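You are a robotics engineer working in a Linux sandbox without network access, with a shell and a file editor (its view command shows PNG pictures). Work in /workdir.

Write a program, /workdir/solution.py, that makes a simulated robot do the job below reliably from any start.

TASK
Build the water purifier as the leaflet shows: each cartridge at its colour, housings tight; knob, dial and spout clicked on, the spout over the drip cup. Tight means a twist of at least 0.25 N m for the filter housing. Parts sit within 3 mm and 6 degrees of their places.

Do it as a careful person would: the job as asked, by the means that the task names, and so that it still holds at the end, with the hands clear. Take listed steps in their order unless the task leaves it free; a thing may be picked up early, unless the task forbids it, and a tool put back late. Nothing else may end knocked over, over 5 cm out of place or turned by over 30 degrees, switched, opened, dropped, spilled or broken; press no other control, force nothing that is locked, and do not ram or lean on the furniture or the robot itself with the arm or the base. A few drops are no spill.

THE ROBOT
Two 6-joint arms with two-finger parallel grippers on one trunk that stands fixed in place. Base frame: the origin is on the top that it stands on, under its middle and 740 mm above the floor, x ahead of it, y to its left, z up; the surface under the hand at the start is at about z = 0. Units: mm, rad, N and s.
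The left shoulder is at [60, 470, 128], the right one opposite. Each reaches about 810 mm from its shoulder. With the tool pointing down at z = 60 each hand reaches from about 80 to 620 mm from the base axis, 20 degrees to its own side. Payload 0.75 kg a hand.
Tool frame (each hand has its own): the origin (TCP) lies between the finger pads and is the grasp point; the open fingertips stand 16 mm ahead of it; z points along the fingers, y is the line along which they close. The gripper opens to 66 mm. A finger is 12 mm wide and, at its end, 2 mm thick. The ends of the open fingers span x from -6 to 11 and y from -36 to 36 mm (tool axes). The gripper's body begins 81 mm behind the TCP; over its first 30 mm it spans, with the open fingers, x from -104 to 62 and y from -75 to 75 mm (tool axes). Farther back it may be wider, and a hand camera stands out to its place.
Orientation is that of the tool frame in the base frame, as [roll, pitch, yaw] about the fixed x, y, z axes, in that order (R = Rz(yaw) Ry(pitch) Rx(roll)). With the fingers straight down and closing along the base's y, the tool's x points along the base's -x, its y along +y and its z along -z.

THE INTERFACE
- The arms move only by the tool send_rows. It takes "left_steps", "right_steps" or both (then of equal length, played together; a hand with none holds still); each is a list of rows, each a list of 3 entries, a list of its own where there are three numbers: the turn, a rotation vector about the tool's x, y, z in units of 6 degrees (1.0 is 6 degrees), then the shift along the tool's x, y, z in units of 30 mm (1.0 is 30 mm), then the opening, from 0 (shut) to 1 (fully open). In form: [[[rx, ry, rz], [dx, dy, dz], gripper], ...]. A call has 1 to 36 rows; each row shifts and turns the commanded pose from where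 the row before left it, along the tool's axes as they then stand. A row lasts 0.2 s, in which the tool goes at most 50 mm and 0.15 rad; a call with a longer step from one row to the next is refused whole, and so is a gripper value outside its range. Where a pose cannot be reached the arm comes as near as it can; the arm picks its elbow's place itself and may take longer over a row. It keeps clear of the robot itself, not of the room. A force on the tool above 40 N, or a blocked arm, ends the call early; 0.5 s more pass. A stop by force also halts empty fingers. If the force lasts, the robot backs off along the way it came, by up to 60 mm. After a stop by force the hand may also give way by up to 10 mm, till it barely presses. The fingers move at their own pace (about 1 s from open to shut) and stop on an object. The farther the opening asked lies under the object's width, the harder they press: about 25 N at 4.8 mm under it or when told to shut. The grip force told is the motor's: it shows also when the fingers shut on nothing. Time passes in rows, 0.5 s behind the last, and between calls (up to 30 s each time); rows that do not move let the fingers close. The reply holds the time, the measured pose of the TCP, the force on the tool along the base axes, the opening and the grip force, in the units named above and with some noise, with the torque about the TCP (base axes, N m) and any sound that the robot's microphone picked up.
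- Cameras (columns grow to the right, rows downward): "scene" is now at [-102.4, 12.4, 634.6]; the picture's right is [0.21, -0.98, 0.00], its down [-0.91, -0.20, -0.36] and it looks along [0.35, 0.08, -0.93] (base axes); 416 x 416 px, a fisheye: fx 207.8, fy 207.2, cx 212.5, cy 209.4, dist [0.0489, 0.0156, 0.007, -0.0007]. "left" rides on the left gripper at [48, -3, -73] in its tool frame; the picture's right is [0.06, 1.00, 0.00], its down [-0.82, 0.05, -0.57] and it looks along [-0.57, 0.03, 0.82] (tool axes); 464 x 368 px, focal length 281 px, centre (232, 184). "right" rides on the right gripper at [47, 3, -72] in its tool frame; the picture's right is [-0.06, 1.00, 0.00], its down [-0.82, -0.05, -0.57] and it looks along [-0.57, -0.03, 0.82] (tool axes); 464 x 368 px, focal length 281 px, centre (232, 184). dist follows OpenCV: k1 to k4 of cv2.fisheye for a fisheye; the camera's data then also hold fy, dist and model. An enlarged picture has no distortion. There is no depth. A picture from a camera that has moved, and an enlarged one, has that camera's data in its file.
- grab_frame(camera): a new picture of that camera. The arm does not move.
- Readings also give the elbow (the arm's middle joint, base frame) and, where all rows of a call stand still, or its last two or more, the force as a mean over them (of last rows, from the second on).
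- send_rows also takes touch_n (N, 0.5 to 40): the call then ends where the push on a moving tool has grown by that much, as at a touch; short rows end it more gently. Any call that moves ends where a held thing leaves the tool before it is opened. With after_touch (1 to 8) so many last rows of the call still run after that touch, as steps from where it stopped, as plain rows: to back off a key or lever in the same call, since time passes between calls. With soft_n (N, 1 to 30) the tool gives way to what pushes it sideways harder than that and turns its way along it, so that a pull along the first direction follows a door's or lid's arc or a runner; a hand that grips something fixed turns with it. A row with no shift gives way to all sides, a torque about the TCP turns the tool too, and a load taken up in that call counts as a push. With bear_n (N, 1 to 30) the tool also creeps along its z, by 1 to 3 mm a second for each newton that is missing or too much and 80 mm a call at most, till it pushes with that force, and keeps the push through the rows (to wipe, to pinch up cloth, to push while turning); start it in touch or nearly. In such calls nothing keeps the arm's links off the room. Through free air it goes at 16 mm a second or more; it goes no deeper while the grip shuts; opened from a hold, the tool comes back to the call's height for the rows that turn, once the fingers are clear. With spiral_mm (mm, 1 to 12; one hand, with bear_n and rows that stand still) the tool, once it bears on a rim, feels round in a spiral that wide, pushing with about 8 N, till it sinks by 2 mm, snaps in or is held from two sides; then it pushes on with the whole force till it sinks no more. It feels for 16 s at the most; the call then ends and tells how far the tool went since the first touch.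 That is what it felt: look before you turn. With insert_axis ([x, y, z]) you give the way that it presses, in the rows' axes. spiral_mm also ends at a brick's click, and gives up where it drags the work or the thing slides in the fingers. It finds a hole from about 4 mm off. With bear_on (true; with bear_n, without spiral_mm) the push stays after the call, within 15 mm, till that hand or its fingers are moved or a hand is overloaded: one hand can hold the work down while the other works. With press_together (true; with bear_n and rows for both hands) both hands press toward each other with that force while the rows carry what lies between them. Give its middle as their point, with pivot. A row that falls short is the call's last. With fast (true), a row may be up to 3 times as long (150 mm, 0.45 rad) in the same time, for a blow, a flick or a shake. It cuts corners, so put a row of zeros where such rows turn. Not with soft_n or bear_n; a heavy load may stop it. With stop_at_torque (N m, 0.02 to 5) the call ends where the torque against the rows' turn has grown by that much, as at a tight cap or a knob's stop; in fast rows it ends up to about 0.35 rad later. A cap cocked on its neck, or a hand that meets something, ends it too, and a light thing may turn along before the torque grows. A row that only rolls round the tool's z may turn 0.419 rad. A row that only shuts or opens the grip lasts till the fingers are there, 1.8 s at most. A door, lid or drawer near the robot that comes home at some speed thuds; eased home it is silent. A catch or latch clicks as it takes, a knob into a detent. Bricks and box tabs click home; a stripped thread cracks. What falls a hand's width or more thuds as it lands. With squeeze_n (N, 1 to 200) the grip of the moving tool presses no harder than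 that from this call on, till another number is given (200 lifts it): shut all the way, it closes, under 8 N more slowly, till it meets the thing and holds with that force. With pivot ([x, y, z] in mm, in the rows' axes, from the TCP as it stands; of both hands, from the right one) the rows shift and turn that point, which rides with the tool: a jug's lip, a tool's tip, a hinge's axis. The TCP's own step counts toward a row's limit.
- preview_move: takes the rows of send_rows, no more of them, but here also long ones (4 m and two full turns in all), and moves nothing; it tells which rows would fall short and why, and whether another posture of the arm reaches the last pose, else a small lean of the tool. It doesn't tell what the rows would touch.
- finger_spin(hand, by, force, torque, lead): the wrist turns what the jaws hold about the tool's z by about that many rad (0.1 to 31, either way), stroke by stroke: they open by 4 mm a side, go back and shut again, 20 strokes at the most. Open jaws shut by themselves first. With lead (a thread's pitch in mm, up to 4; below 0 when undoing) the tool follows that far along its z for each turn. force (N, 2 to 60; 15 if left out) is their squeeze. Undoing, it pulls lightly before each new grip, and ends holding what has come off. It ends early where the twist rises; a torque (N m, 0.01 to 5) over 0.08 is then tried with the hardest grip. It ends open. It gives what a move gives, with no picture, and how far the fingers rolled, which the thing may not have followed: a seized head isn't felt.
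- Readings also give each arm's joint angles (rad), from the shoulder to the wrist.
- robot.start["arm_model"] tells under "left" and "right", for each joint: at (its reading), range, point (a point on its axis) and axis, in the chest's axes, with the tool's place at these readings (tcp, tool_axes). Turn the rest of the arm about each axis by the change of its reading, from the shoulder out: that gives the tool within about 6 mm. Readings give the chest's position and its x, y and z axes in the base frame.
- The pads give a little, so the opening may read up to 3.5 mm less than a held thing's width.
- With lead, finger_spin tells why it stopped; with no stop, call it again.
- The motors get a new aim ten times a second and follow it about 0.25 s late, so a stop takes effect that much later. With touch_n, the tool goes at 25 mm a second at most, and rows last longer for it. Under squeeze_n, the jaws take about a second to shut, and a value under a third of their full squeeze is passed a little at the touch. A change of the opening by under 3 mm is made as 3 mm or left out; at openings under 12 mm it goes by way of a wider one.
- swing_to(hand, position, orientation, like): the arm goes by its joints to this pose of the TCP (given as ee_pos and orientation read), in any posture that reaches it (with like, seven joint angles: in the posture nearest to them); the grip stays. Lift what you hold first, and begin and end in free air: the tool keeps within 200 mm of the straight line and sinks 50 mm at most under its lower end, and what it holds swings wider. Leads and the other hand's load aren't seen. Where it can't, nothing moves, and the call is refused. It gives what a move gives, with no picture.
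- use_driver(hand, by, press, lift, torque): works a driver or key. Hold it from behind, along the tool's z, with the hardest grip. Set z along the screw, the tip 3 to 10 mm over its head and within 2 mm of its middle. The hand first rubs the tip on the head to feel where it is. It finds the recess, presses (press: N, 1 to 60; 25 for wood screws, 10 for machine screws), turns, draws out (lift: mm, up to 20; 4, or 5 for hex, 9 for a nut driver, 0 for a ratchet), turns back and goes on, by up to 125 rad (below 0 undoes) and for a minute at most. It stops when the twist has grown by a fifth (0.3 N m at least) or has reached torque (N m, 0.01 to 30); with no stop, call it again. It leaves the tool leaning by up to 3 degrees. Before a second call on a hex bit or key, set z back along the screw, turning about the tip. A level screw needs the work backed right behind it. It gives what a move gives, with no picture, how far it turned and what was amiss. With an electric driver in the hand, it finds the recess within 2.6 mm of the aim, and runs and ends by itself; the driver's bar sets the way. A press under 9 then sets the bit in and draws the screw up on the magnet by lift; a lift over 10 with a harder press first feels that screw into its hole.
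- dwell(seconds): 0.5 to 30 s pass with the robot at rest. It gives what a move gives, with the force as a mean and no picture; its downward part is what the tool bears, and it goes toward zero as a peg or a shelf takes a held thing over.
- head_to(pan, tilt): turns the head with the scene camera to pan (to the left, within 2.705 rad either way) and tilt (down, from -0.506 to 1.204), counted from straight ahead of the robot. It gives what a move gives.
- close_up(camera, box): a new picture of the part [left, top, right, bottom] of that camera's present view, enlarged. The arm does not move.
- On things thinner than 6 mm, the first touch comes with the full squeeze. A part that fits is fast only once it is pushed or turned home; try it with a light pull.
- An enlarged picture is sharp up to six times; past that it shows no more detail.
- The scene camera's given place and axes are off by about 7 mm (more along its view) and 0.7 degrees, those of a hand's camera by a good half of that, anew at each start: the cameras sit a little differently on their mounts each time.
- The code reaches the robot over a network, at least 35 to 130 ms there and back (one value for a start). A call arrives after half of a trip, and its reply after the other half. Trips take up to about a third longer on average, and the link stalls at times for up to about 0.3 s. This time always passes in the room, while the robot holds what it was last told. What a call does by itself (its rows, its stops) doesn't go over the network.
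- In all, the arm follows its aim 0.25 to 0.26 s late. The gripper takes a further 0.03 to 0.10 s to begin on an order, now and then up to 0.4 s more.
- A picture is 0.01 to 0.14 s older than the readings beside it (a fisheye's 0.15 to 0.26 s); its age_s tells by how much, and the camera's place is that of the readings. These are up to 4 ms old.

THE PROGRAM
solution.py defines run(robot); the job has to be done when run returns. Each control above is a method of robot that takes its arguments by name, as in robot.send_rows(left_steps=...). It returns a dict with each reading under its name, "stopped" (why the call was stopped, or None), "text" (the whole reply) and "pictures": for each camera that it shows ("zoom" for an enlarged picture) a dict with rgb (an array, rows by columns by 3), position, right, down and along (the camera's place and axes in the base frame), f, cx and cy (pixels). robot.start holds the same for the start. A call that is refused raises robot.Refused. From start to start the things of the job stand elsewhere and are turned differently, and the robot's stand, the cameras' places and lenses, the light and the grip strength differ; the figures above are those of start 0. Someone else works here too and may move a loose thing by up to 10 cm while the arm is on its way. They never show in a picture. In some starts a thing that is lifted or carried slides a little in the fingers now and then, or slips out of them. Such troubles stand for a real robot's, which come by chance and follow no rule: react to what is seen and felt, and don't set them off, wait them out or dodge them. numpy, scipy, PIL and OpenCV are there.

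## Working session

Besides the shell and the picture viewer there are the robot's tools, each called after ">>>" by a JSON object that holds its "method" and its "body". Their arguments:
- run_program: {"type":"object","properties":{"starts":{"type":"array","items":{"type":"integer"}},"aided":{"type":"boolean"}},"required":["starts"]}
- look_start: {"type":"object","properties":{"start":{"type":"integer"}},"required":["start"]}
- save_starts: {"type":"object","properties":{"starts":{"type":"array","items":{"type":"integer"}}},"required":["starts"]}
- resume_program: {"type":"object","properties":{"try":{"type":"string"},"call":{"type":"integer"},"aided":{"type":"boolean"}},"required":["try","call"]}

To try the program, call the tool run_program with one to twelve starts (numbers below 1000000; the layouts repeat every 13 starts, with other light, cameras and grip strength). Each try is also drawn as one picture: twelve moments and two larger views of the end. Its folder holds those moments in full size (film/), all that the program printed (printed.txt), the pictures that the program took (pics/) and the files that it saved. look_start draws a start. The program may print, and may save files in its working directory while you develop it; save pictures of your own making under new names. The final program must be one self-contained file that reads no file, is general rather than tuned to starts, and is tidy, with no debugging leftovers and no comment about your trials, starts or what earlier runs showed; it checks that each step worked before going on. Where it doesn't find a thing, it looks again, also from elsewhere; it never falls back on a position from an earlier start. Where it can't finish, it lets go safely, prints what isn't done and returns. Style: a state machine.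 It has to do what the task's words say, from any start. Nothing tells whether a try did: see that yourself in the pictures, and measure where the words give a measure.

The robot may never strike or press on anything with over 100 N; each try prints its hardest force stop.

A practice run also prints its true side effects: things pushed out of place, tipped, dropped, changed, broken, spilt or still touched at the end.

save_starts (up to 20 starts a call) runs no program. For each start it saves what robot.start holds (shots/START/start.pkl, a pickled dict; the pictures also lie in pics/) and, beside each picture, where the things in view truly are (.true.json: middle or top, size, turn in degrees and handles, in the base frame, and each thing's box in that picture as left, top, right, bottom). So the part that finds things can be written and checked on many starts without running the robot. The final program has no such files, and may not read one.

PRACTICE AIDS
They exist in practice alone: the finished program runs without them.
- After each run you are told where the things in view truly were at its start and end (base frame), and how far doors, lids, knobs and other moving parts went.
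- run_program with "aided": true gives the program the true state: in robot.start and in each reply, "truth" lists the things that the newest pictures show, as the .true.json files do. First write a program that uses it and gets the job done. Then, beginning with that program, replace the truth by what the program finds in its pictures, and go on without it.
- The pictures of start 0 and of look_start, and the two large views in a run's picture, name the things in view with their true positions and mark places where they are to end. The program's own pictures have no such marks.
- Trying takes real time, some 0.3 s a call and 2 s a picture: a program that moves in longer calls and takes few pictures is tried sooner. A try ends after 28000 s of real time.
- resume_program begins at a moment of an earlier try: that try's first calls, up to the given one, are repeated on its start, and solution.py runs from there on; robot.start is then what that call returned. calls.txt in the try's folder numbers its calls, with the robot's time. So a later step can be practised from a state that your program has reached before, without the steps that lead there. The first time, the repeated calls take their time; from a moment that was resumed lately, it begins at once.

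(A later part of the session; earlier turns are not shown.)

```bash
cd /workdir/dev; cat src/80_job.py
```

```text
# ----------------------------------------------------------------- the job

MOST_STARTS, MOST_TRIES = 10, 30  # a try is a plan or a setback with one part
THREAD = 2 * np.pi * BOWL.drop / PITCH  # how far a housing turns till it meets its ring
TWIST = 0.55  # N m at the wrist, which leaves the housing's share well over what is asked
# The pushes for a click: downward, and away from the shoulder to free what friction holds.
CLICK_PUSHES = (8, 0), (16, 0), (22, 0), (26, 0), (29, 0), (31, 4), (31, -4), (34, 3), (34, -3), (35, 0)
PROBES = [far * turn(2, angle * DEG)[:, 0] for far, first in ((1, 0), (1.8, 30))
          for angle in first + np.array([0, 120, 240, 300, 60, 180])] + [np.zeros(3)]
SEARCH_SPOTS = ((280, 80), (480, 100), (450, 340), (260, 300), (330, 520), (120, 220))
HEAD_POSES = ((0.0, 1.0), (0.35, 0.85), (-0.35, 1.15))
# The hands' views of the base for the calibration: lean, roll, distance and place along the base.
CALIBRATION_VIEWS = ((0.2, 0, 260, 0), (0.1, 1.3, 210, -50), (0.1, -1.3, 210, 50), (-0.55, 2.6, 220, 0),
                     (-0.55, -2.6, 220, 0), (0.45, 0, 240, 0), (-0.2, 0, 260, 0))


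class Job:
    """The state machine. Each state is a method that returns the next state."""

    def __init__(self, robot):
        self.rig = Rig(robot)
        self.head = HeadCamera(self.rig)
        self.calibration = self.bench = None
        self.part = self.move = self.stroke = None
        self.grip = None  # the held part's pose in the tool's frame
        self.bias = np.eye(4)  # from where the base is to where the working hand finds it
        self.false_starts = 0

    @property
    def arm(self):
        return self.move.arm

    @property
    def kind(self):
        return self.part.kind

    @property
    def goal(self):
        return self.bias @ self.move.goal

    @property
    def entry(self):
        return self.bench.entry(self.part, self.move.goal)

    # moving about

    def other(self, arm):
        return self.rig.arms[arm is self.rig.arms[0]]

    def obstacles(self, arm):
        solids = self.other(arm).solids()
        if self.grip is None:
            return solids + (self.bench.solids() if self.bench else [])
        if arm is not self.arm:
            solids += [solid.placed(self.arm.pose @ self.grip) for solid in self.kind.shape.solids]
        return solids + self.bench.solids(self.part)

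    def go(self, arm, pose):
        """Takes a hand, with what it holds, to a pose through free air."""
        if not arm.aim_known:
            arm.rest()
        points = hand_points(arm.opening)
        if self.grip is not None and arm is self.arm:
            points = np.vstack([points, carry(self.grip, surface_points(self.kind.shape))])
        arm.travel(plan_path(arm, arm.solve(pose)[0], points, self.obstacles(arm)))

    def park(self, but=None):
        """Takes the hands out of each other's way and out of the head camera's view."""
        for arm in self.rig.arms:
            rest = pose_of(tool_axes(0, 0), arm.told_shoulder + (230, -30 * arm.sign, 170))
            if arm is not but and np.linalg.norm(step_between(arm.pose, rest)[3:]) > 40:
                self.go(arm, rest)

    def viewpoints(self, arm, target, axes, distances):
        """Of the tool poses that point the camera at a target, those that the arm can take with room to spare."""
        ahead = carry(arm.mount, unit(np.array([0, -0.2, 1])) * distances[:, None])
        poses = pose_of(axes, target - (axes @ ahead[..., None])[..., 0])
        poses = poses[arm.solve(poses)[1] > 0.05]
        return poses[arm_clearance(arm, arm.solve(poses)[0], hand_points(FULL_OPENING), self.obstacles(arm), 60) > 55]

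    def aim_camera(self, arm, target, lean, roll, distance):
        """Points a hand's camera at a target, about as asked. Returns whether the arm can do that."""
        bearing = np.arctan2(*(target - arm.shoulder)[1::-1])
        rolled, farther, pitch = grid((1, 0.8), (0, 50, -30), 0.15 * np.arange(5)).T
        axes = turn(2, bearing) @ turn(1, -pitch) @ tool_axes(roll * rolled, lean)
        poses = self.viewpoints(arm, target, axes, distance + farther)
        if len(poses):
            self.go(arm, poses[0])
        return len(poses) > 0

    def tool_for(self, goal):
        """The tool's pose that has the held part at a goal."""
        if not self.kind.shape.round:
            return goal @ inverse(self.grip)
        axes = self.move.put[:3, :3]
        axes = swing(axes @ self.grip[:3, 2], goal[:3, 2]) @ axes
        return pose_of(axes, goal[:3, 3] - axes @ self.grip[:3, 3])

    def over_goal(self, height):
        return shifted(self.tool_for(self.goal), UP * height)

    def centre(self, height):
        """Brings the held part's foot to so far over its goal, and well onto the goal's axis."""
        self.arm.glide(self.over_goal(height), 30, touch_n=20)
        error = self.arm.settle(self.over_goal(height), 0.6, self.grip[:3, 3], upright=0.25)
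        say('centred %.1f' % error, self.held_miss())  #dev

    def descend(self, height):
        """Lowers the held part till its foot is so far over its goal. Returns how much is left of the way."""
        for _ in range(2):
            self.arm.follow(self.arm.line(self.over_goal(height), 22), free=False, touch_n=20)
            self.check_hold()
            say('down to %.0f' % height, self.held_miss(), self.arm.reads('contact_force'))  #dev
            if self.held_miss()[2] - height < 1.5 or self.arm.reads("contact_force")[2] > 8:
                break
        return self.held_miss()[2] - height

    def feel_down(self, height, pitch):
        """Lowers the held part; where it stands on something, lifts it and tries a pitch or two to the sides."""
        bias = self.bias
        for probe in PROBES:
            left = self.descend(height)
            if left < 3.5:
                return
            self.bias = shifted(bias, pitch * probe)
            self.centre(height + left + 4)
        raise Trouble(f"the {self.part.name} does not go on")

    def push_to_click(self):
        arm, start = self.arm, self.arm.pose[2, 3]
        if not self.clicked():
            arm.press([out * arm.outward - down * UP for down, out in CLICK_PUSHES],
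                      lambda: self.clicked() or arm.pose[2, 3] < start - 28)

    def swivel_path(self):
        """Joints that turn the held spout about its foot to its goal, the way round that is clear of the housings;
        None if the arm cannot go that way."""
        arm, held = self.arm, self.arm.pose @ self.grip
        angle = (heading(inverse(self.move.goal) @ held) + np.pi / 2) % (2 * np.pi) - np.pi / 2
        axes = self.move.goal[:3, :3] @ turn(2, np.linspace(angle, 0, int(abs(angle) / 0.06) + 3))
        path, room = arm.solve(pose_of(axes, held[:3, 3]) @ inverse(self.grip))
        gap = arm_clearance(arm, path, hand_points(arm.opening), self.obstacles(arm))
        say('swivel', round(angle / DEG), 'room %.2f gap %.1f step %.2f' % (room.min(), gap.min(), np.abs(np.diff(path, axis=0)).max()))  #dev
        able = room.min() > -0.1 and gap.min() > 4 and np.abs(np.diff([arm.joints, *path], axis=0)).max() < 0.3
        return path if able else None

    def along_stroke(self, angles, turned):
        """Joints at angles of the screwing stroke, for a housing that has been turned on so far."""
        steps = np.asarray(angles) / SPIN_STEP
        before = np.clip(steps.astype(int), 0, len(self.stroke.tools) - 2)
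        sunk = -UP * np.minimum(np.broadcast_to(turned, steps.shape), THREAD)[:, None] * PITCH / (2 * np.pi)
        a, b = (self.arm.solve(shifted(self.stroke.tools[before + i], sunk))[0] for i in (0, 1))
        return a + (b - a) * (steps - before)[:, None]

    # looking and feeling

    def holds(self):
        return -4 < self.arm.opening - self.kind.width < 2.5

    def check_hold(self):
        if not self.holds():
            raise Trouble(f"the {self.part.name} is not in the fingers")

    def clicked(self):
        return [sound for sound in self.rig.sounds if sound in ("snap", "pop")][-1:] == ["snap"]

    def is_on_stub(self, pose):
        return np.linalg.norm((self.bench.base @ self.part.seat - pose)[:3, 3]) < 12

    def held_miss(self):
        """How far the held part's foot is from its goal."""
        return (self.arm.pose @ self.grip)[:3, 3] - self.goal[:3, 3]

    def lay_out(self, view):
        """Starts the picture of the table afresh."""
        self.bench = Bench(self.rig.arms, self.calibration.base)
        scan = Scan(view, self.bench)
        scan.find_base()
        self.bench.fixtures += scan.find_leaflet()
        scan.find_loose_things()

    def close_look(self, pose):
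        return self.arm.close_look(carry(pose, self.kind.shape.centre), self.kind.shape.size)

    def side_look(self):
        """The free hand's picture of the held part, as nearly along the fingers' line as it can be had."""
        arm, shape, held = self.other(self.arm), self.kind.shape, self.arm.pose @ self.grip
        target, marks = carry(held, shape.centre * 0.8), carry(held, surface_points(shape)[::3])
        bearings, leans, distances = grid(np.arange(0, 360, 12) * DEG, (0.2, 0.45, 0.7, 0.95), (240, 310, 400, 520)).T
        poses = self.viewpoints(arm, target, tool_axes(bearings, leans), distances)
        if not len(poses):
            return []
        blockers = self.bench.solids(self.part) + self.arm.solids()

        def merit(pose):
            eye = carry(pose, arm.mount[:3, 3])
            hidden = np.any([solid.hides(marks, eye, 2.0) for solid in blockers], 0)
            across = abs(unit(eye - target) @ self.arm.pose[:3, 1])
            return (1 - np.average(hidden, weights=np.exp(-marks[:, 2] / 60))) * (0.3 + across) - np.linalg.norm(
                eye - target) / 1500

        self.go(arm, max(poses, key=merit))
        views = arm.close_look(target, 1.2 * shape.size)
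        self.park(but=self.arm)
        for view in views:
            for points in self.arm.outline():
                view.cover(points, view.f / 70)
        base = self.bias @ self.bench.base
        seen = self.fit_base(views[0], base, [0.003, 0.003, 0.005, 2, 2, 1])
        if seen is not None:
            views[-1].pose = base @ inverse(seen) @ views[-1].pose
        return views[-1:]

    def fit_base(self, view, base, spread):
        """The pose of the base in a picture of the part's seat, or None."""
        seat = pose_of(place=self.part.seat[:3, 3])
        blockers = [solid for part in self.bench.parts if part.home for solid in part.solids]
        blockers += [solid.placed(self.arm.pose @ self.grip) for solid in self.kind.shape.blinds]
        fit = fit_shape([view], About(BASE, seat[:3, 3]), base @ seat, spread, 3.5, blockers)
        say('base found %.2f vis %.2f' % (fit.found, fit.visible), step_between(base @ seat, fit.pose) / [DEG, DEG, DEG, 1, 1, 1], 'sd', np.sqrt(np.diag(np.linalg.inv(fit.information + np.diag([1e5, 1e5, 4e4, .7, .7, 2]))))[3:]); show('base', view, [(About(BASE, seat[:3, 3]), fit.pose)])  #dev
        return fit.pose @ inverse(seat) if fit.found > 0.4 and fit.visible > 0.02 else None

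    def sight(self, pose, doubt, heights, tilt, expected=False):
        """Fits the part within so many mm of a pose, near one of the heights over it, and tilted by about so much."""
        shape, views = self.kind.shape, self.close_look(pose)
        spun = shape.round and (abs(pose[2, 2]) > 0.9 or tilt > 0.1)
        turns, axes = ([0.0], pose[:3, :3]) if spun else (span(0.15, 0.03 + tilt / 3), np.eye(3))
        tilts, shifts = span(2 * tilt, 0.07), span(doubt, 1.5 + 5 * tilt)
        about = pose_of(place=carry(pose, shape.centre))
        leans = nudged(about, np.pad(grid(tilts, tilts, turns) @ axes.T, ((0, 0), (0, 3)))) @ inverse(about) @ pose
        guesses = shifted(leans[:, None], grid(shifts, shifts, heights)).astype(np.float32).reshape(-1, 4, 4)
        spread = [tilt, tilt, max(tilt, 0.03), min(doubt / 2, 4), min(doubt / 2, 4), 2 if len(heights) > 1 else 0.5]
        fit = seek_shape(views, shape, guesses, spread, self.bench.solids(self.part), likely=[pose] * expected)
        say('sight', self.part.name, 'found %.2f/%.2f vis %.2f' % (fit.found, fit.outline, fit.visible), step_between(pose, fit.pose) / [DEG, DEG, DEG, 1, 1, 1], 'truth', versus(self, fit.pose)); show('sight', views[-1], [(shape, fit.pose)])  #dev
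        return fit

    def sight_upright_spout(self):
        """Seen edge-on, the spout tells little of how far off it is; the base or the block under it tells more."""
        pose, seat, on_stub = self.part.pose, self.part.seat, self.is_on_stub(self.part.pose)
        shape, support = (BASE, self.bench.base) if on_stub else (PEG_BLOCK, self.bench.stands.get(PEG_BLOCK))
        if support is None:
            return self.sight(pose, 9, [0], 0.006)
        guesses = nudged(support, grid([0], [0], span(0.04, 0.02), span(8, 1.5), span(8, 1.5), [0]))
        blockers = [solid for part in self.bench.parts if part.pose is not None for solid in part.solids]
        fit = seek_shape([self.arm.look()], shape, guesses, [0.003, 0.003, 0.02, 3, 3, 0.7], blockers)
        sure, upon = fit.found > 0.9 and fit.visible > (0.04 if on_stub else 0.2), inverse(support) @ pose
        say('support', on_stub, '%.2f %.2f' % (fit.found, fit.visible), step_between(support, fit.pose)[3:])  #dev
        if on_stub:
            upon = pose_of(turn(2, heading(upon)), seat[:3, 3] + 3 * UP) @ SPOUT_LOOSE
            return self.sight((fit.pose if sure else support) @ upon, 2.5 if sure else 4.5, [0], 0.006, expected=True)
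        if not sure:
            return self.sight(pose, 9, [0], 0.006)
        peg = SPOUT_ON_PEG[:3, 3] * (-np.sign(upon[0, 3]), 1, 1)
        upon = pose_of(turn(2, heading(upon)) @ SPOUT_ON_PEG[:3, :3], peg)
        return self.sight(fit.pose @ upon, 2.5, [0], 0.006, expected=True)

    def find_close_by(self):
        """Finds the loose part about where it is thought to be. Returns by what step that has changed."""
        part = self.part
        if self.kind is SWAN_NECK and self.bench.entry(part, part.pose):
            fit = self.sight_upright_spout()
        elif part.losses or part.tried:
            fit = self.sight(part.pose, 12, span(6, 3), 0.11, expected=True)
            if fit.outline < 0.55 + 0.25 * (self.kind is SEAL) and self.kind.shape.round:
                fit = max(fit, self.sight(part.pose, 15, span(12, 6), 0.25), key=lambda fit: fit.outline)
        else:
            fit = self.sight(part.pose, 12, span(6, 2), 0.006 if part.pose[2, 2] > 0.999 else 0.02)
        if fit.outline < 0.5:
            part.lose(part.pose)
            raise Trouble(f"the {part.name} is not where it was")
        step, part.pose = step_between(part.pose, fit.pose), fit.pose
        return step

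    def measure_grip(self):
        """Finds how the part sits in the fingers. Returns whether it has slid far."""
        tool, pinch = self.arm.pose, pose_of(place=carry(inverse(self.grip), PINCH))
< truncated lines 277-465 >
... spare = min(self.kind.shape.height / 4, 25)  # a tall part may hang lower than it did
        overs = np.array([self.over_goal(max(self.entry + HOVER, LIFT) + spare * share) for share in (1, 0.5, 0)])
        self.go(self.arm, overs[np.argmax(np.r_[self.arm.solve(overs[:2])[1] > 0, True])])
        return self.align

    def align(self):
        self.check_hold()
        if self.entry:
            self.measure_goal()
        if self.measure_grip():
            raise Trouble(f"the {self.part.name} has slid in the fingers")
        if not self.entry:
            return self.set_down
        return self.hook_ring if self.kind is SEAL else self.insert

    def swivel(self):
        """Turns the spout on its stub till it is over the cup, looks how it is held and corrects for that."""
        for look in (True, False):
            path = self.swivel_path()
            stopped = "out of reach" if path is None else self.arm.follow(path, free=False)
            if stopped:
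                raise Trouble(f"the {self.part.name} does not swivel: {stopped}")
            self.check_hold()
            if look:
                self.bias = pose_of(place=(self.arm.pose @ self.grip - self.move.goal)[:3, 3] * (1, 1, 0))
                self.measure_grip()
        return self.click

    def set_down(self):
        self.arm.glide(self.over_goal(8), 40, touch_n=25)
        self.descend(-1.5)
        return self.release

    def hook_ring(self):
        """Dips the ring's free side over the head, draws it against the head and lowers the held side."""
        arm, tool = self.arm, self.tool_for(self.goal)
        side = unit((carry(tool, PINCH) - self.goal[:3, 3]) * (1, 1, 0))

        def at(height, beyond, tilt=HOOK_TILTS[0]):
            return shifted(tool @ self.grip @ hooked(inverse(self.grip), tilt), UP * height - side * beyond)

        arm.glide(at(28, 4), 30)
        arm.settle(at(28, 4), 1.0, self.grip[:3, 3], upright=0.4)
        dip = arm.solve(at(19, 4))[0]
        corners = [arm.joints, dip, dip, arm.pushing(at(19, 0), 2 * side),
                   arm.pushing(at(SEAL.drop, 0, HOOK_TILTS[1]), 2 * side - 1.5 * UP)]
        arm.follow(np.concatenate([np.linspace(a, b, 6)[1:] for a, b in zip(corners, corners[1:])]), free=False)
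        overshoot = self.held_miss() @ side
        say('hook', overshoot, self.held_miss(), arm.reads('contact_force'), 'side', side)  #dev
        arm.ease()
        self.check_hold()
        if overshoot > 4:
            raise Trouble(f"the {self.part.name} has not caught on its head")
        return self.release

    def insert(self):
        """Lowers the part onto its place, and feels for the way where it stands on something."""
        kind = self.kind
        pressed = kind is SWAN_NECK and self.move.final
        lowest = 4 if pressed else 1.5 if kind.clicks else kind.drop - 1.5
        entered = max(self.entry - 7, lowest)
        self.centre(self.entry + 4)
        if kind is DRIP_GRILLE:  # the fingertips meet the cup's rim about where the grille would
            self.descend(lowest)
            return self.release
        self.feel_down(entered, 4.5 if kind is BOWL else 1.5)
        if entered > lowest + 30:
            self.centre(lowest + 9)
        if kind is BOWL or kind.clicks:
            if entered > lowest and self.descend(lowest) > 10:
                raise Trouble(f"the {self.part.name} jams on its way down")
        elif entered > lowest:
            self.feel_down(lowest, 1.5)
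        return self.click if pressed else self.release

    def click(self):
        """Pushes the spout home. If the fingers slide instead, it is left on its stub for a new grip."""
        self.push_to_click()
        if not self.clicked():
            self.measure_grip()
            if np.linalg.norm(self.held_miss() * (1, 1, 0.5)) > 6:
                raise Trouble(f"the {self.part.name} has not clicked on")
        return self.release

    def release(self):
        self.arm.set_jaw(spread_for(self.kind, letting_go=True))
        self.part.pose, self.grip = self.arm.pose @ self.grip, None
        self.arm.glide(backed(self.arm.pose), 60)
        return self.inspect

    def inspect(self):
        """Looks whether the part has stayed where it was put. A housing is proved by screwing it on."""
        part, final = self.part, self.move.final
        if not (final and self.kind is BOWL):
            if self.kind is SWAN_NECK:
                loose = shifted(self.goal, 3 * UP * final) @ SPOUT_LOOSE
                fit = self.sight(self.goal if self.clicked() else loose, 3, [0], 0.006, expected=True)
            else:
                heights = np.arange(-4, min(self.entry, 16) + 5, 2)
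                fit = self.sight(self.goal, 6, heights, 0.11 if self.kind in (SEAL, DRIP_GRILLE) else 0.02, expected=True)
            part.pose, miss = fit.pose, step_between(self.goal, fit.pose)
            if fit.outline < 0.4 and not (self.kind.clicks and self.clicked()):
                part.lose(self.goal)
                raise Trouble(f"the {part.name} has not stayed where it was put")
            if not final:
                return self.survey
            if self.kind.clicks:
                amiss = not self.clicked() or self.kind is SWAN_NECK and fit.outline > 0.65 and abs(miss[2]) > 6 * DEG
            else:
                amiss = np.linalg.norm(miss[3:]) > 4 or np.linalg.norm(miss[:2]) > 5 * DEG
            wedged = self.kind.straddle and np.linalg.norm(miss[3:5]) < 4 and fit.pose[2, 2] > (0.95 if self.kind is SEAL else 0.88)
            if amiss and wedged and self.move.tamps < 3:
                return self.tamp
            if amiss:
                raise Trouble(f"the {part.name} does not sit right")
        part.pose = shifted(self.bench.base @ part.seat, UP * BOWL.drop * (self.kind is BOWL))
        part.home, part.done, part.turned = True, self.kind is not BOWL, 0.0
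        return self.choose

    def tamp(self):
        """Pushes a part home with both fingertips: a dial till it clicks, a ring or a grille that is cocked."""
        arm, part, kind = self.arm, self.part, self.kind
        bearings, leans = grid(np.arange(0, 360, 10) * DEG, span(48, 8) * DEG).T
        axes, corners = tool_axes(bearings, leans), PINCH + 5.2 * np.sign(leans)[:, None] * X_AXIS
        top = np.r_[carry(part.pose, kind.shape.centre)[:2], self.goal[2, 3] + kind.shape.height + 1]
        tools = pose_of(axes, top - (axes @ corners[..., None])[..., 0])
        quality = stance_quality(arm, tools, 28, kind.straddle, self.bench.solids(part))
        quality -= np.abs(leans) + Rotation.from_matrix(axes @ arm.pose[:3, :3].T).magnitude()
        quality += np.abs(axes[:, :2, 1] @ part.pose[:2, 2]) * (25 if kind is DRIP_GRILLE else 5)
        self.move.tamps += 1
        if quality.max() == -np.inf:
            raise Trouble(f"the {part.name} does not sit right")
        down = tools[quality.argmax()]
        arm.set_jaw(kind.straddle)
        self.go(arm, shifted(down, 28 * UP))
        arm.settle(shifted(down, 20 * UP), 0.8, upright=0.3)
        arm.follow(arm.line(down, 20), free=False, touch_n=20)
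        say('tamp', arm.pose[:3, 3] - down[:3, 3], arm.opening)  #dev
        if kind.clicks:
            self.push_to_click()
        elif kind is SEAL:
            arm.press([-4 * UP, -7 * UP, -7 * UP])
        else:  # the high side is pressed down, and drawn off the cup's rim
            ways = turn(2, np.array([0, 0, 50, -50, 0]) * DEG) @ unit(part.pose[:3, 2] * (1, 1, 0))
            arm.press([-3 * UP] + [2.5 * way + 3.5 * (way @ arm.outward) * arm.outward - 4 * UP for way in ways])
        arm.glide(shifted(down, 14 * UP), 40)
        arm.glide(backed(down), 60)
        return self.inspect

    # states: screwing a housing tight

    def seize(self):
        """Brings a hand round the top of a housing that stands on its thread."""
        arm, stroke = self.bench.plan_stroke(self.part)
        say('stroke', arm.side, len(stroke.tools), stroke.tools[0, :3, 3], angle_between(stroke.tools[0, :3, 2], -UP) / DEG, 'door', stroke.door, angle_between(stroke.outside[:3, 2], -UP) / DEG, arm.solve(stroke.outside)[1])  #dev
        self.park(but=arm)
        arm.set_jaw(FULL_OPENING)
        self.go(arm, stroke.outside)
        self.move, self.stroke = Move(arm, stroke.outside, stroke.outside, 0.0), stroke
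        inside = arm.forward(self.along_stroke([stroke.door], self.part.turned)[0])
        arm.settle(stroke.outside, 2, upright=0.5, tries=5)
        arm.glide(inside, 25, touch_n=20)
        if arm.pose[2, 3] - inside[2, 3] > 9:
            raise Trouble(f"the fingers have not got round the {self.part.name}")
        arm.settle(inside, 1.5, tries=4)
        self.swing(stroke.door, 0)
        return self.screw

    def swing(self, start, end):
        """Takes the open fingers round the housing, from one angle of the stroke to another."""
        if abs(end - start) > 0.05:
            angles = np.linspace(start, end, int(abs(end - start) / SPIN_STEP) + 2)
            self.arm.follow(self.along_stroke(angles, self.part.turned))

    def back_out(self):
        """Takes the open hand off the housing."""
        stroke, angles = self.stroke, np.arange(len(self.stroke.tools)) * SPIN_STEP
        gaps = np.abs(self.along_stroke(angles, self.part.turned) - self.arm.joints).max(1)
        self.swing(angles[gaps.argmin()], stroke.door)
        self.stroke = None
        self.arm.glide(stroke.outside, 60)

    def screw(self):
        """One stroke of the wrist; slowly where the end of the thread is near."""
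        arm, part = self.arm, self.part
        arm.set_jaw(0)
        if arm.opening < FILTER.width + 5:
            part.lose(part.pose)
        self.check_hold()
        sweep, pace = (len(self.stroke.tools) - 1) * SPIN_STEP, 0.03
        if part.turned < THREAD - 1.9:
            sweep, pace = min(sweep, THREAD - 1.5 - part.turned), 0.14
        angles = np.linspace(0, sweep, int(sweep / pace) + 2)[1:]
        before = arm.pose
        stopped = arm.follow(self.along_stroke(angles, part.turned + angles), free=False, stop_at_torque=0.15)
        tight = stopped and self.twist()
        swept = (np.arctan2(*before[1::-1, 1]) - np.arctan2(*arm.pose[1::-1, 1]) + 0.3) % (2 * np.pi) - 0.3
        part.turned += swept
        say('screw', stopped, 'turned %.2f' % part.turned, arm.reads('moment'), arm.opening)  #dev
        arm.set_jaw(FULL_OPENING if tight else LOOSE)
        if stopped:
            arm.rest()
        if tight:
            return self.leave_housing
        if part.turned > 2 * THREAD:
            part.home = False
            raise Trouble(f"the {part.name} does not take the thread")
        self.swing(swept, 0)
        return self.screw

    def twist(self):
        """Turns on in small steps. Returns whether the housing holds against the twist."""
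        for step in range(8):
            about = -UP @ self.arm.pose[:3, :3] * 0.02 / (6 * DEG)
            self.arm.send([[about.tolist(), [0, 0, 0], 0.0]] + [[[0, 0, 0], [0, 0, 0], 0.0]] * 3)
            twist = self.arm.reads("moment")[2]
            say('twist', self.arm.reads('moment'), self.arm.joints[5])  #dev
            if twist > TWIST or step > 1 and twist < 0.3:
                break
        return twist > TWIST

    def leave_housing(self):
        part = self.part
        if part.turned < THREAD - 1.2:
            raise Trouble(f"the {part.name} binds before the end of its thread")
        part.pose, part.done = self.bench.base @ part.seat, True
        self.back_out()
        return self.choose

    # states: when something has gone wrong

    def recover(self, trouble):
        """The state to go on with after a trouble."""
        print(f"setback: {trouble}")
        if self.part is None:
            self.false_starts += 1
            return self.orient if self.false_starts < MOST_STARTS else self.give_up
        self.part.tries += 1
        if self.part.tries > MOST_TRIES:
            return self.give_up
        return self.withdraw if self.grip is not None and self.holds() else self.retreat

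    def rise_clear(self):
        """Lifts the held part off whatever it is on."""
        entry = self.bench.entry(self.part, self.arm.pose @ self.grip)
        self.arm.rest()
        if entry:
            self.arm.glide(shifted(self.arm.pose, UP * (entry + HOVER)), 30)

    def withdraw(self):
        """Lifts the part off and tries again, now and then with a new grip. If it does not come off, it is let go."""
        with suppress(Trouble):
            self.rise_clear()
        if self.bench.entry(self.part, self.arm.pose @ self.grip):
            return self.retreat
        self.check_hold()
        self.measure_grip()
        if self.part.tries % 3 == 0 and self.kind is not SWAN_NECK:
            self.move = self.bench.plan_rest(self.part, self.arm, self.grip)
        return self.bring

    def retreat(self):
        """Opens the empty hand and takes it back."""
        missed = self.grip is not None and bool(self.part.tried)
        if self.grip is not None and not missed:
            self.part.lose(self.arm.pose @ self.grip)
        self.grip = None
        if self.move is None:
            return self.choose
        arm = self.arm
        arm.set_jaw(max(arm.opening, FULL_OPENING if self.stroke else spread_for(self.kind, letting_go=True)))
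        arm.rest()
        ways = np.array([backed(arm.pose), backed(arm.pose, 40), shifted(arm.pose, 45 * UP)])
        able = arm.solve(ways)[1] > -0.05
        with suppress(Trouble):
            if self.stroke:
                self.back_out()
            elif able.any() and arm.pose[2, 3] < 180:
                arm.glide(ways[able.argmax()], 40)
        if missed:
            return self.review
        self.move = self.stroke = None
        return self.choose

    def give_up(self):
        """Sets down what is held and takes the hands away."""
        try:
            if self.grip is not None and self.holds():
                self.rise_clear()
                self.move = self.bench.plan_rest(self.part, self.arm, self.grip)
                self.go(self.arm, self.over_goal(max(self.entry + HOVER, LIFT)))
                self.set_down()
        except (Trouble, self.rig.robot.Refused) as trouble:
            print(f"setback: {trouble}")
        with suppress(Trouble, self.rig.robot.Refused):
            self.retreat()
        return self.finish

    def finish(self):
        """Takes the hands clear and tells what is left."""
        with suppress(Trouble, self.rig.robot.Refused):
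            self.park()
        left = [part.name for part in (self.bench.parts if self.bench else leaflet_steps()) if not part.done]
        print("not done: " + ", ".join(left) if left else "the purifier is built")


def run(robot):
    job = Job(robot)
    state = job.orient
    while state:
        try:
            state = state()
        except (Trouble, robot.Refused) as trouble:
            state = job.recover(trouble)
```

```bash
cd /workdir/dev; sed -n 274,468p src/80_job.py
```

```text
    def measure_grip(self):
        """Finds how the part sits in the fingers. Returns whether it has slid far."""
        tool, pinch = self.arm.pose, pose_of(place=carry(inverse(self.grip), PINCH))
        views = (self.side_look() if self.kind.long else []) + self.close_look(tool @ self.grip)
        shape = About(self.kind.shape, pinch[:3, 3])
        slides = span(min(self.kind.shape.height / 2 + 4, 24), 1.5)
        guesses = tool @ nudged(self.grip @ pinch, grid([0], span(0.4, 0.04), [0], slides, [0], slides))
        sway = 0.05 if self.kind.wall else 0.015
        fit = seek_shape(views, shape, guesses, [sway, 0.04, sway, 2, 0.7, 2], self.bench.solids(self.part),
                         tool[:3, :3], [tool @ self.grip @ pinch])
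        slide = step_between(self.grip @ pinch, inverse(tool) @ fit.pose)
        say('grip %.2f/%.2f vis %.2f' % (fit.found, fit.outline, fit.visible), slide / [DEG, DEG, DEG, 1, 1, 1], 'opening', self.arm.opening, 'truth', versus(self, fit.pose @ inverse(pinch)), 'before', versus(self, tool @ self.grip)); show('grip', views[-1], [(shape, fit.pose)]); self.kind.long and show('side', views[0], [(shape, fit.pose)])  #dev
        if fit.outline < 0.45:
            return False
        self.grip = inverse(tool) @ fit.pose @ inverse(pinch)
        return np.linalg.norm(slide[:3]) > 0.15 or np.linalg.norm(slide[3:]) > 7

    def measure_goal(self):
        """Finds the base by the hand that holds the part over it, or else checks it by the head."""
        base = self.bench.base
        seen = self.fit_base(self.arm.look(), base, [0.003, 0.003, 0.005, 1.2, 1.2, 0.7])
        if seen is not None:
            self.bias = seen @ inverse(base)
            return
        Scan(self.head.look(), self.bench).find_base()
        if self.bench.base is not base:
            self.move.goal = self.bench.base @ inverse(base) @ self.move.goal
            raise Trouble("the base has been shifted")

    # states: getting ready

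    def orient(self):
        """Finds the base and what stands around it."""
        self.park()
        self.head.turn_to(*HEAD_POSES[self.false_starts % len(HEAD_POSES)])
        view = self.head.look()
        fit = find_base(view)
        say('base', fit.pose[:3, 3], heading(fit.pose) / DEG, fit.found, fit.visible)  #dev
        if fit.found < 0.5:
            raise Trouble("the base is not to be seen")
        self.calibration = Calibration(self.rig.arms, self.head, view, fit)
        self.lay_out(view)
        return self.calibrate

    def calibrate(self):
        """Lets each hand look at its fingers, and at the base from several sides."""
        calibration = self.calibration
        for arm in self.rig.arms:
            fingers_seen, seen = calibration.see_fingers(arm), 0
            calibration.solve()
            for lean, roll, distance, along in CALIBRATION_VIEWS:
                if self.aim_camera(arm, carry(calibration.base, (along, 0, DECK)), lean, roll, distance):
                    fingers_seen = fingers_seen or calibration.see_fingers(arm)
                    seen += calibration.see_base(arm, (0.16, 0.08, 0.05)[min(seen, 2)])
                    say(arm.side, fingers_seen, seen, arm.offsets * 100, step_between(arm.told_mount, arm.mount) * [100, 100, 100, 1, 1, 1], calibration.base[:2, 3], heading(calibration.base) / DEG)  #dev
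            self.park()
            if seen < 4 - bool(self.false_starts) or not fingers_seen:
                raise Trouble(f"the {arm.side} hand has not seen enough to be calibrated")
        say('misses', np.linalg.norm(calibration.misses(calibration.state)[39:].reshape(-1, 6), axis=1))  #dev
        self.lay_out(self.head.look())
        if self.bench.base is not calibration.base:
            raise Trouble("the base has been shifted during the calibration")
        return self.choose

    # states: fetching a part

    def choose(self):
        """Goes on to the leaflet's next step."""
        self.part = next((part for part in self.bench.parts if not part.done), None)
        if self.part is None:
            return self.finish
        return self.seize if self.part.home else self.survey

    def survey(self):
        """Looks over the table, where things may have been moved."""
        self.park()
        scan = Scan(self.head.look(), self.bench)
        scan.find_base()
        scan.find_loose_things()
        show_bench(scan)  #dev
        if self.part.losses:
            return self.search if self.part.pose is None else self.visit
        return self.plan if self.bench.supply(self.part) else self.search

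    def search(self):
        """Looks for a missing part with the hands' cameras, first where it was lost."""
        part = self.part
        looks = [(arm, pose[:2, 3], roll, 240) for pose in part.losses[-1:] for arm in self.rig.arms for roll in (1, -1)]
        looks += [(arm, (x, y * arm.sign), 0, 340) for arm in self.rig.arms for x, y in SEARCH_SPOTS]
        for arm, spot, roll, distance in looks:
            self.park(but=arm)
            if self.aim_camera(arm, np.r_[spot, 0], -0.35, roll, distance):
                Scan(arm.look(), self.bench).find_part(part)
                if part.pose is not None:
                    return self.visit
        if not self.bench.supply(part):
            raise Trouble(f"the {part.name} is not to be seen")
        return self.plan

    def visit(self):
        """Brings a hand's camera to a part that has fallen."""
        middle = carry(self.part.pose, self.kind.shape.centre)
        arms = sorted(self.rig.arms, key=lambda arm: np.linalg.norm(arm.shoulder - middle))
        for arm in arms[::-1] if len(self.part.losses) % 4 == 3 else arms:
            self.park(but=arm)
            if self.aim_camera(arm, middle, 0.0, 0.0, 130 + self.kind.shape.size):
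                self.move = Move(arm, arm.pose, arm.pose, 0.0)
                return self.review
        return self.plan

    def review(self):
        """Looks how a part lies after a fall or a failed grasp; on a seat it may be where it belongs."""
        self.find_close_by()
        part = self.part
        for twin in self.bench.twins(part) * (not self.kind.clicks):
            seat = self.bench.base @ twin.seat
            if part.pose[2, 2] > 0.95 and np.linalg.norm((part.pose - seat)[:3, 3] * (1, 1, 0.4)) < 7:
                twin.swap(part)
                self.part, self.bias, twin.losses = twin, np.eye(4), ()
                self.move = Move(self.arm, self.arm.pose, self.arm.pose, 0.0, seat, True)
                return self.inspect
        return self.plan

    def plan(self):
        self.part.tries += 1
        if self.part.tries > MOST_TRIES:
            return self.give_up
        self.move = self.bench.plan(self.part)
        if self.move is None:
            if self.part.pose is not None:  # it may have been mistaken
                self.part.lose(self.part.pose)
            raise Trouble(f"no hand can bring the {self.part.name} to its place")
        say('PLAN', self.part.name, self.arm.side, 'merit %.2f' % self.move.merit, 'seat' if self.move.final else (self.move.goal[:2, 3], heading(self.move.goal) / DEG), 'leans %.0f %.0f' % (angle_between(self.move.take[:3, 2], -UP) / DEG, angle_between(self.move.put[:3, 2], -UP) / DEG), 'from', self.part.pose[:3, 3], 'truth', versus(self, self.part.pose))  #dev
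        return self.approach

    def approach(self):
        self.park(but=self.arm)
        self.arm.set_jaw(spread_for(self.kind))
        self.go(self.arm, backed(self.move.take))
        return self.locate

    def locate(self):
        """Looks at the part from close by."""
        part, move = self.part, self.move
        grasp = inverse(part.pose) @ move.take
        step = self.find_close_by()
        move.take = part.pose @ grasp
        quality = self.bench.quality(self.arm, part, part.pose, move.take[None])[0]
        if np.linalg.norm(step[3:]) > 14 or np.linalg.norm(step[:3]) > 0.12 or quality < min(move.merit, 0) - 1:
            return self.plan
        return self.grasp

    def grasp(self):
        """Takes the part; a ring that has slipped before is taken deeper."""
        arm, self.rig.sounds = self.arm, []
        take = backed(self.move.take, -0.8 * min(len(self.part.tried), 2) * (self.kind is SEAL))
        self.part.tried += (take,)
        arm.glide(backed(take, 38))
        arm.settle(backed(take, 38), 2.5)
        arm.glide(take, 25, touch_n=25)
        error = arm.settle(take, 1.0)
        miss = step_between(np.eye(4), inverse(arm.pose) @ take) * (0, 1, 0, 1, 0, 1)
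        self.grip = nudged(np.eye(4), miss) @ inverse(take) @ self.part.pose
        arm.set_jaw(0)
        say('grasp err %.1f' % error, 'opening', arm.opening, 'force', arm.reads('finger_force'), 'shift', step_between(self.part.pose, arm.pose @ self.grip)[3:])  #dev
        self.check_hold()
        if self.kind is SWAN_NECK and arm.opening < 7.5:  # only the fingers' edges have the tube
            return self.retreat
        return self.lift

    def lift(self):
        entry, held = self.bench.entry(self.part, self.part.pose), self.arm.pose @ self.grip
        if entry and self.kind is SWAN_NECK:
            held = straightened(held)
            self.arm.glide(held @ inverse(self.grip), 15)
            if self.move.final and self.is_on_stub(held) and self.swivel_path() is not None:
                return self.swivel
        self.arm.glide(shifted(held @ inverse(self.grip), UP * max(entry + HOVER, LIFT)), 40)
        self.check_hold()
        if not self.kind.long:
            self.measure_grip()
        return self.bring

    # states: putting it on

    def bring(self):
        """Carries the part over its goal, or over a free spot if the grip will not do for the goal."""
        self.part.losses = self.part.leads = self.part.tried = ()
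        if not self.bench.adapt(self.move, self.part, self.grip):
            self.move = self.bench.plan_rest(self.part, self.arm, self.grip)
        self.bias = np.eye(4)
        spare = min(self.kind.shape.height / 4, 25)  # a tall part may hang lower than it did
        overs = np.array([self.over_goal(max(self.entry + HOVER, LIFT) + spare * share) for share in (1, 0.5, 0)])
        self.go(self.arm, overs[np.argmax(np.r_[self.arm.solve(overs[:2])[1] > 0, True])])
        return self.align
```

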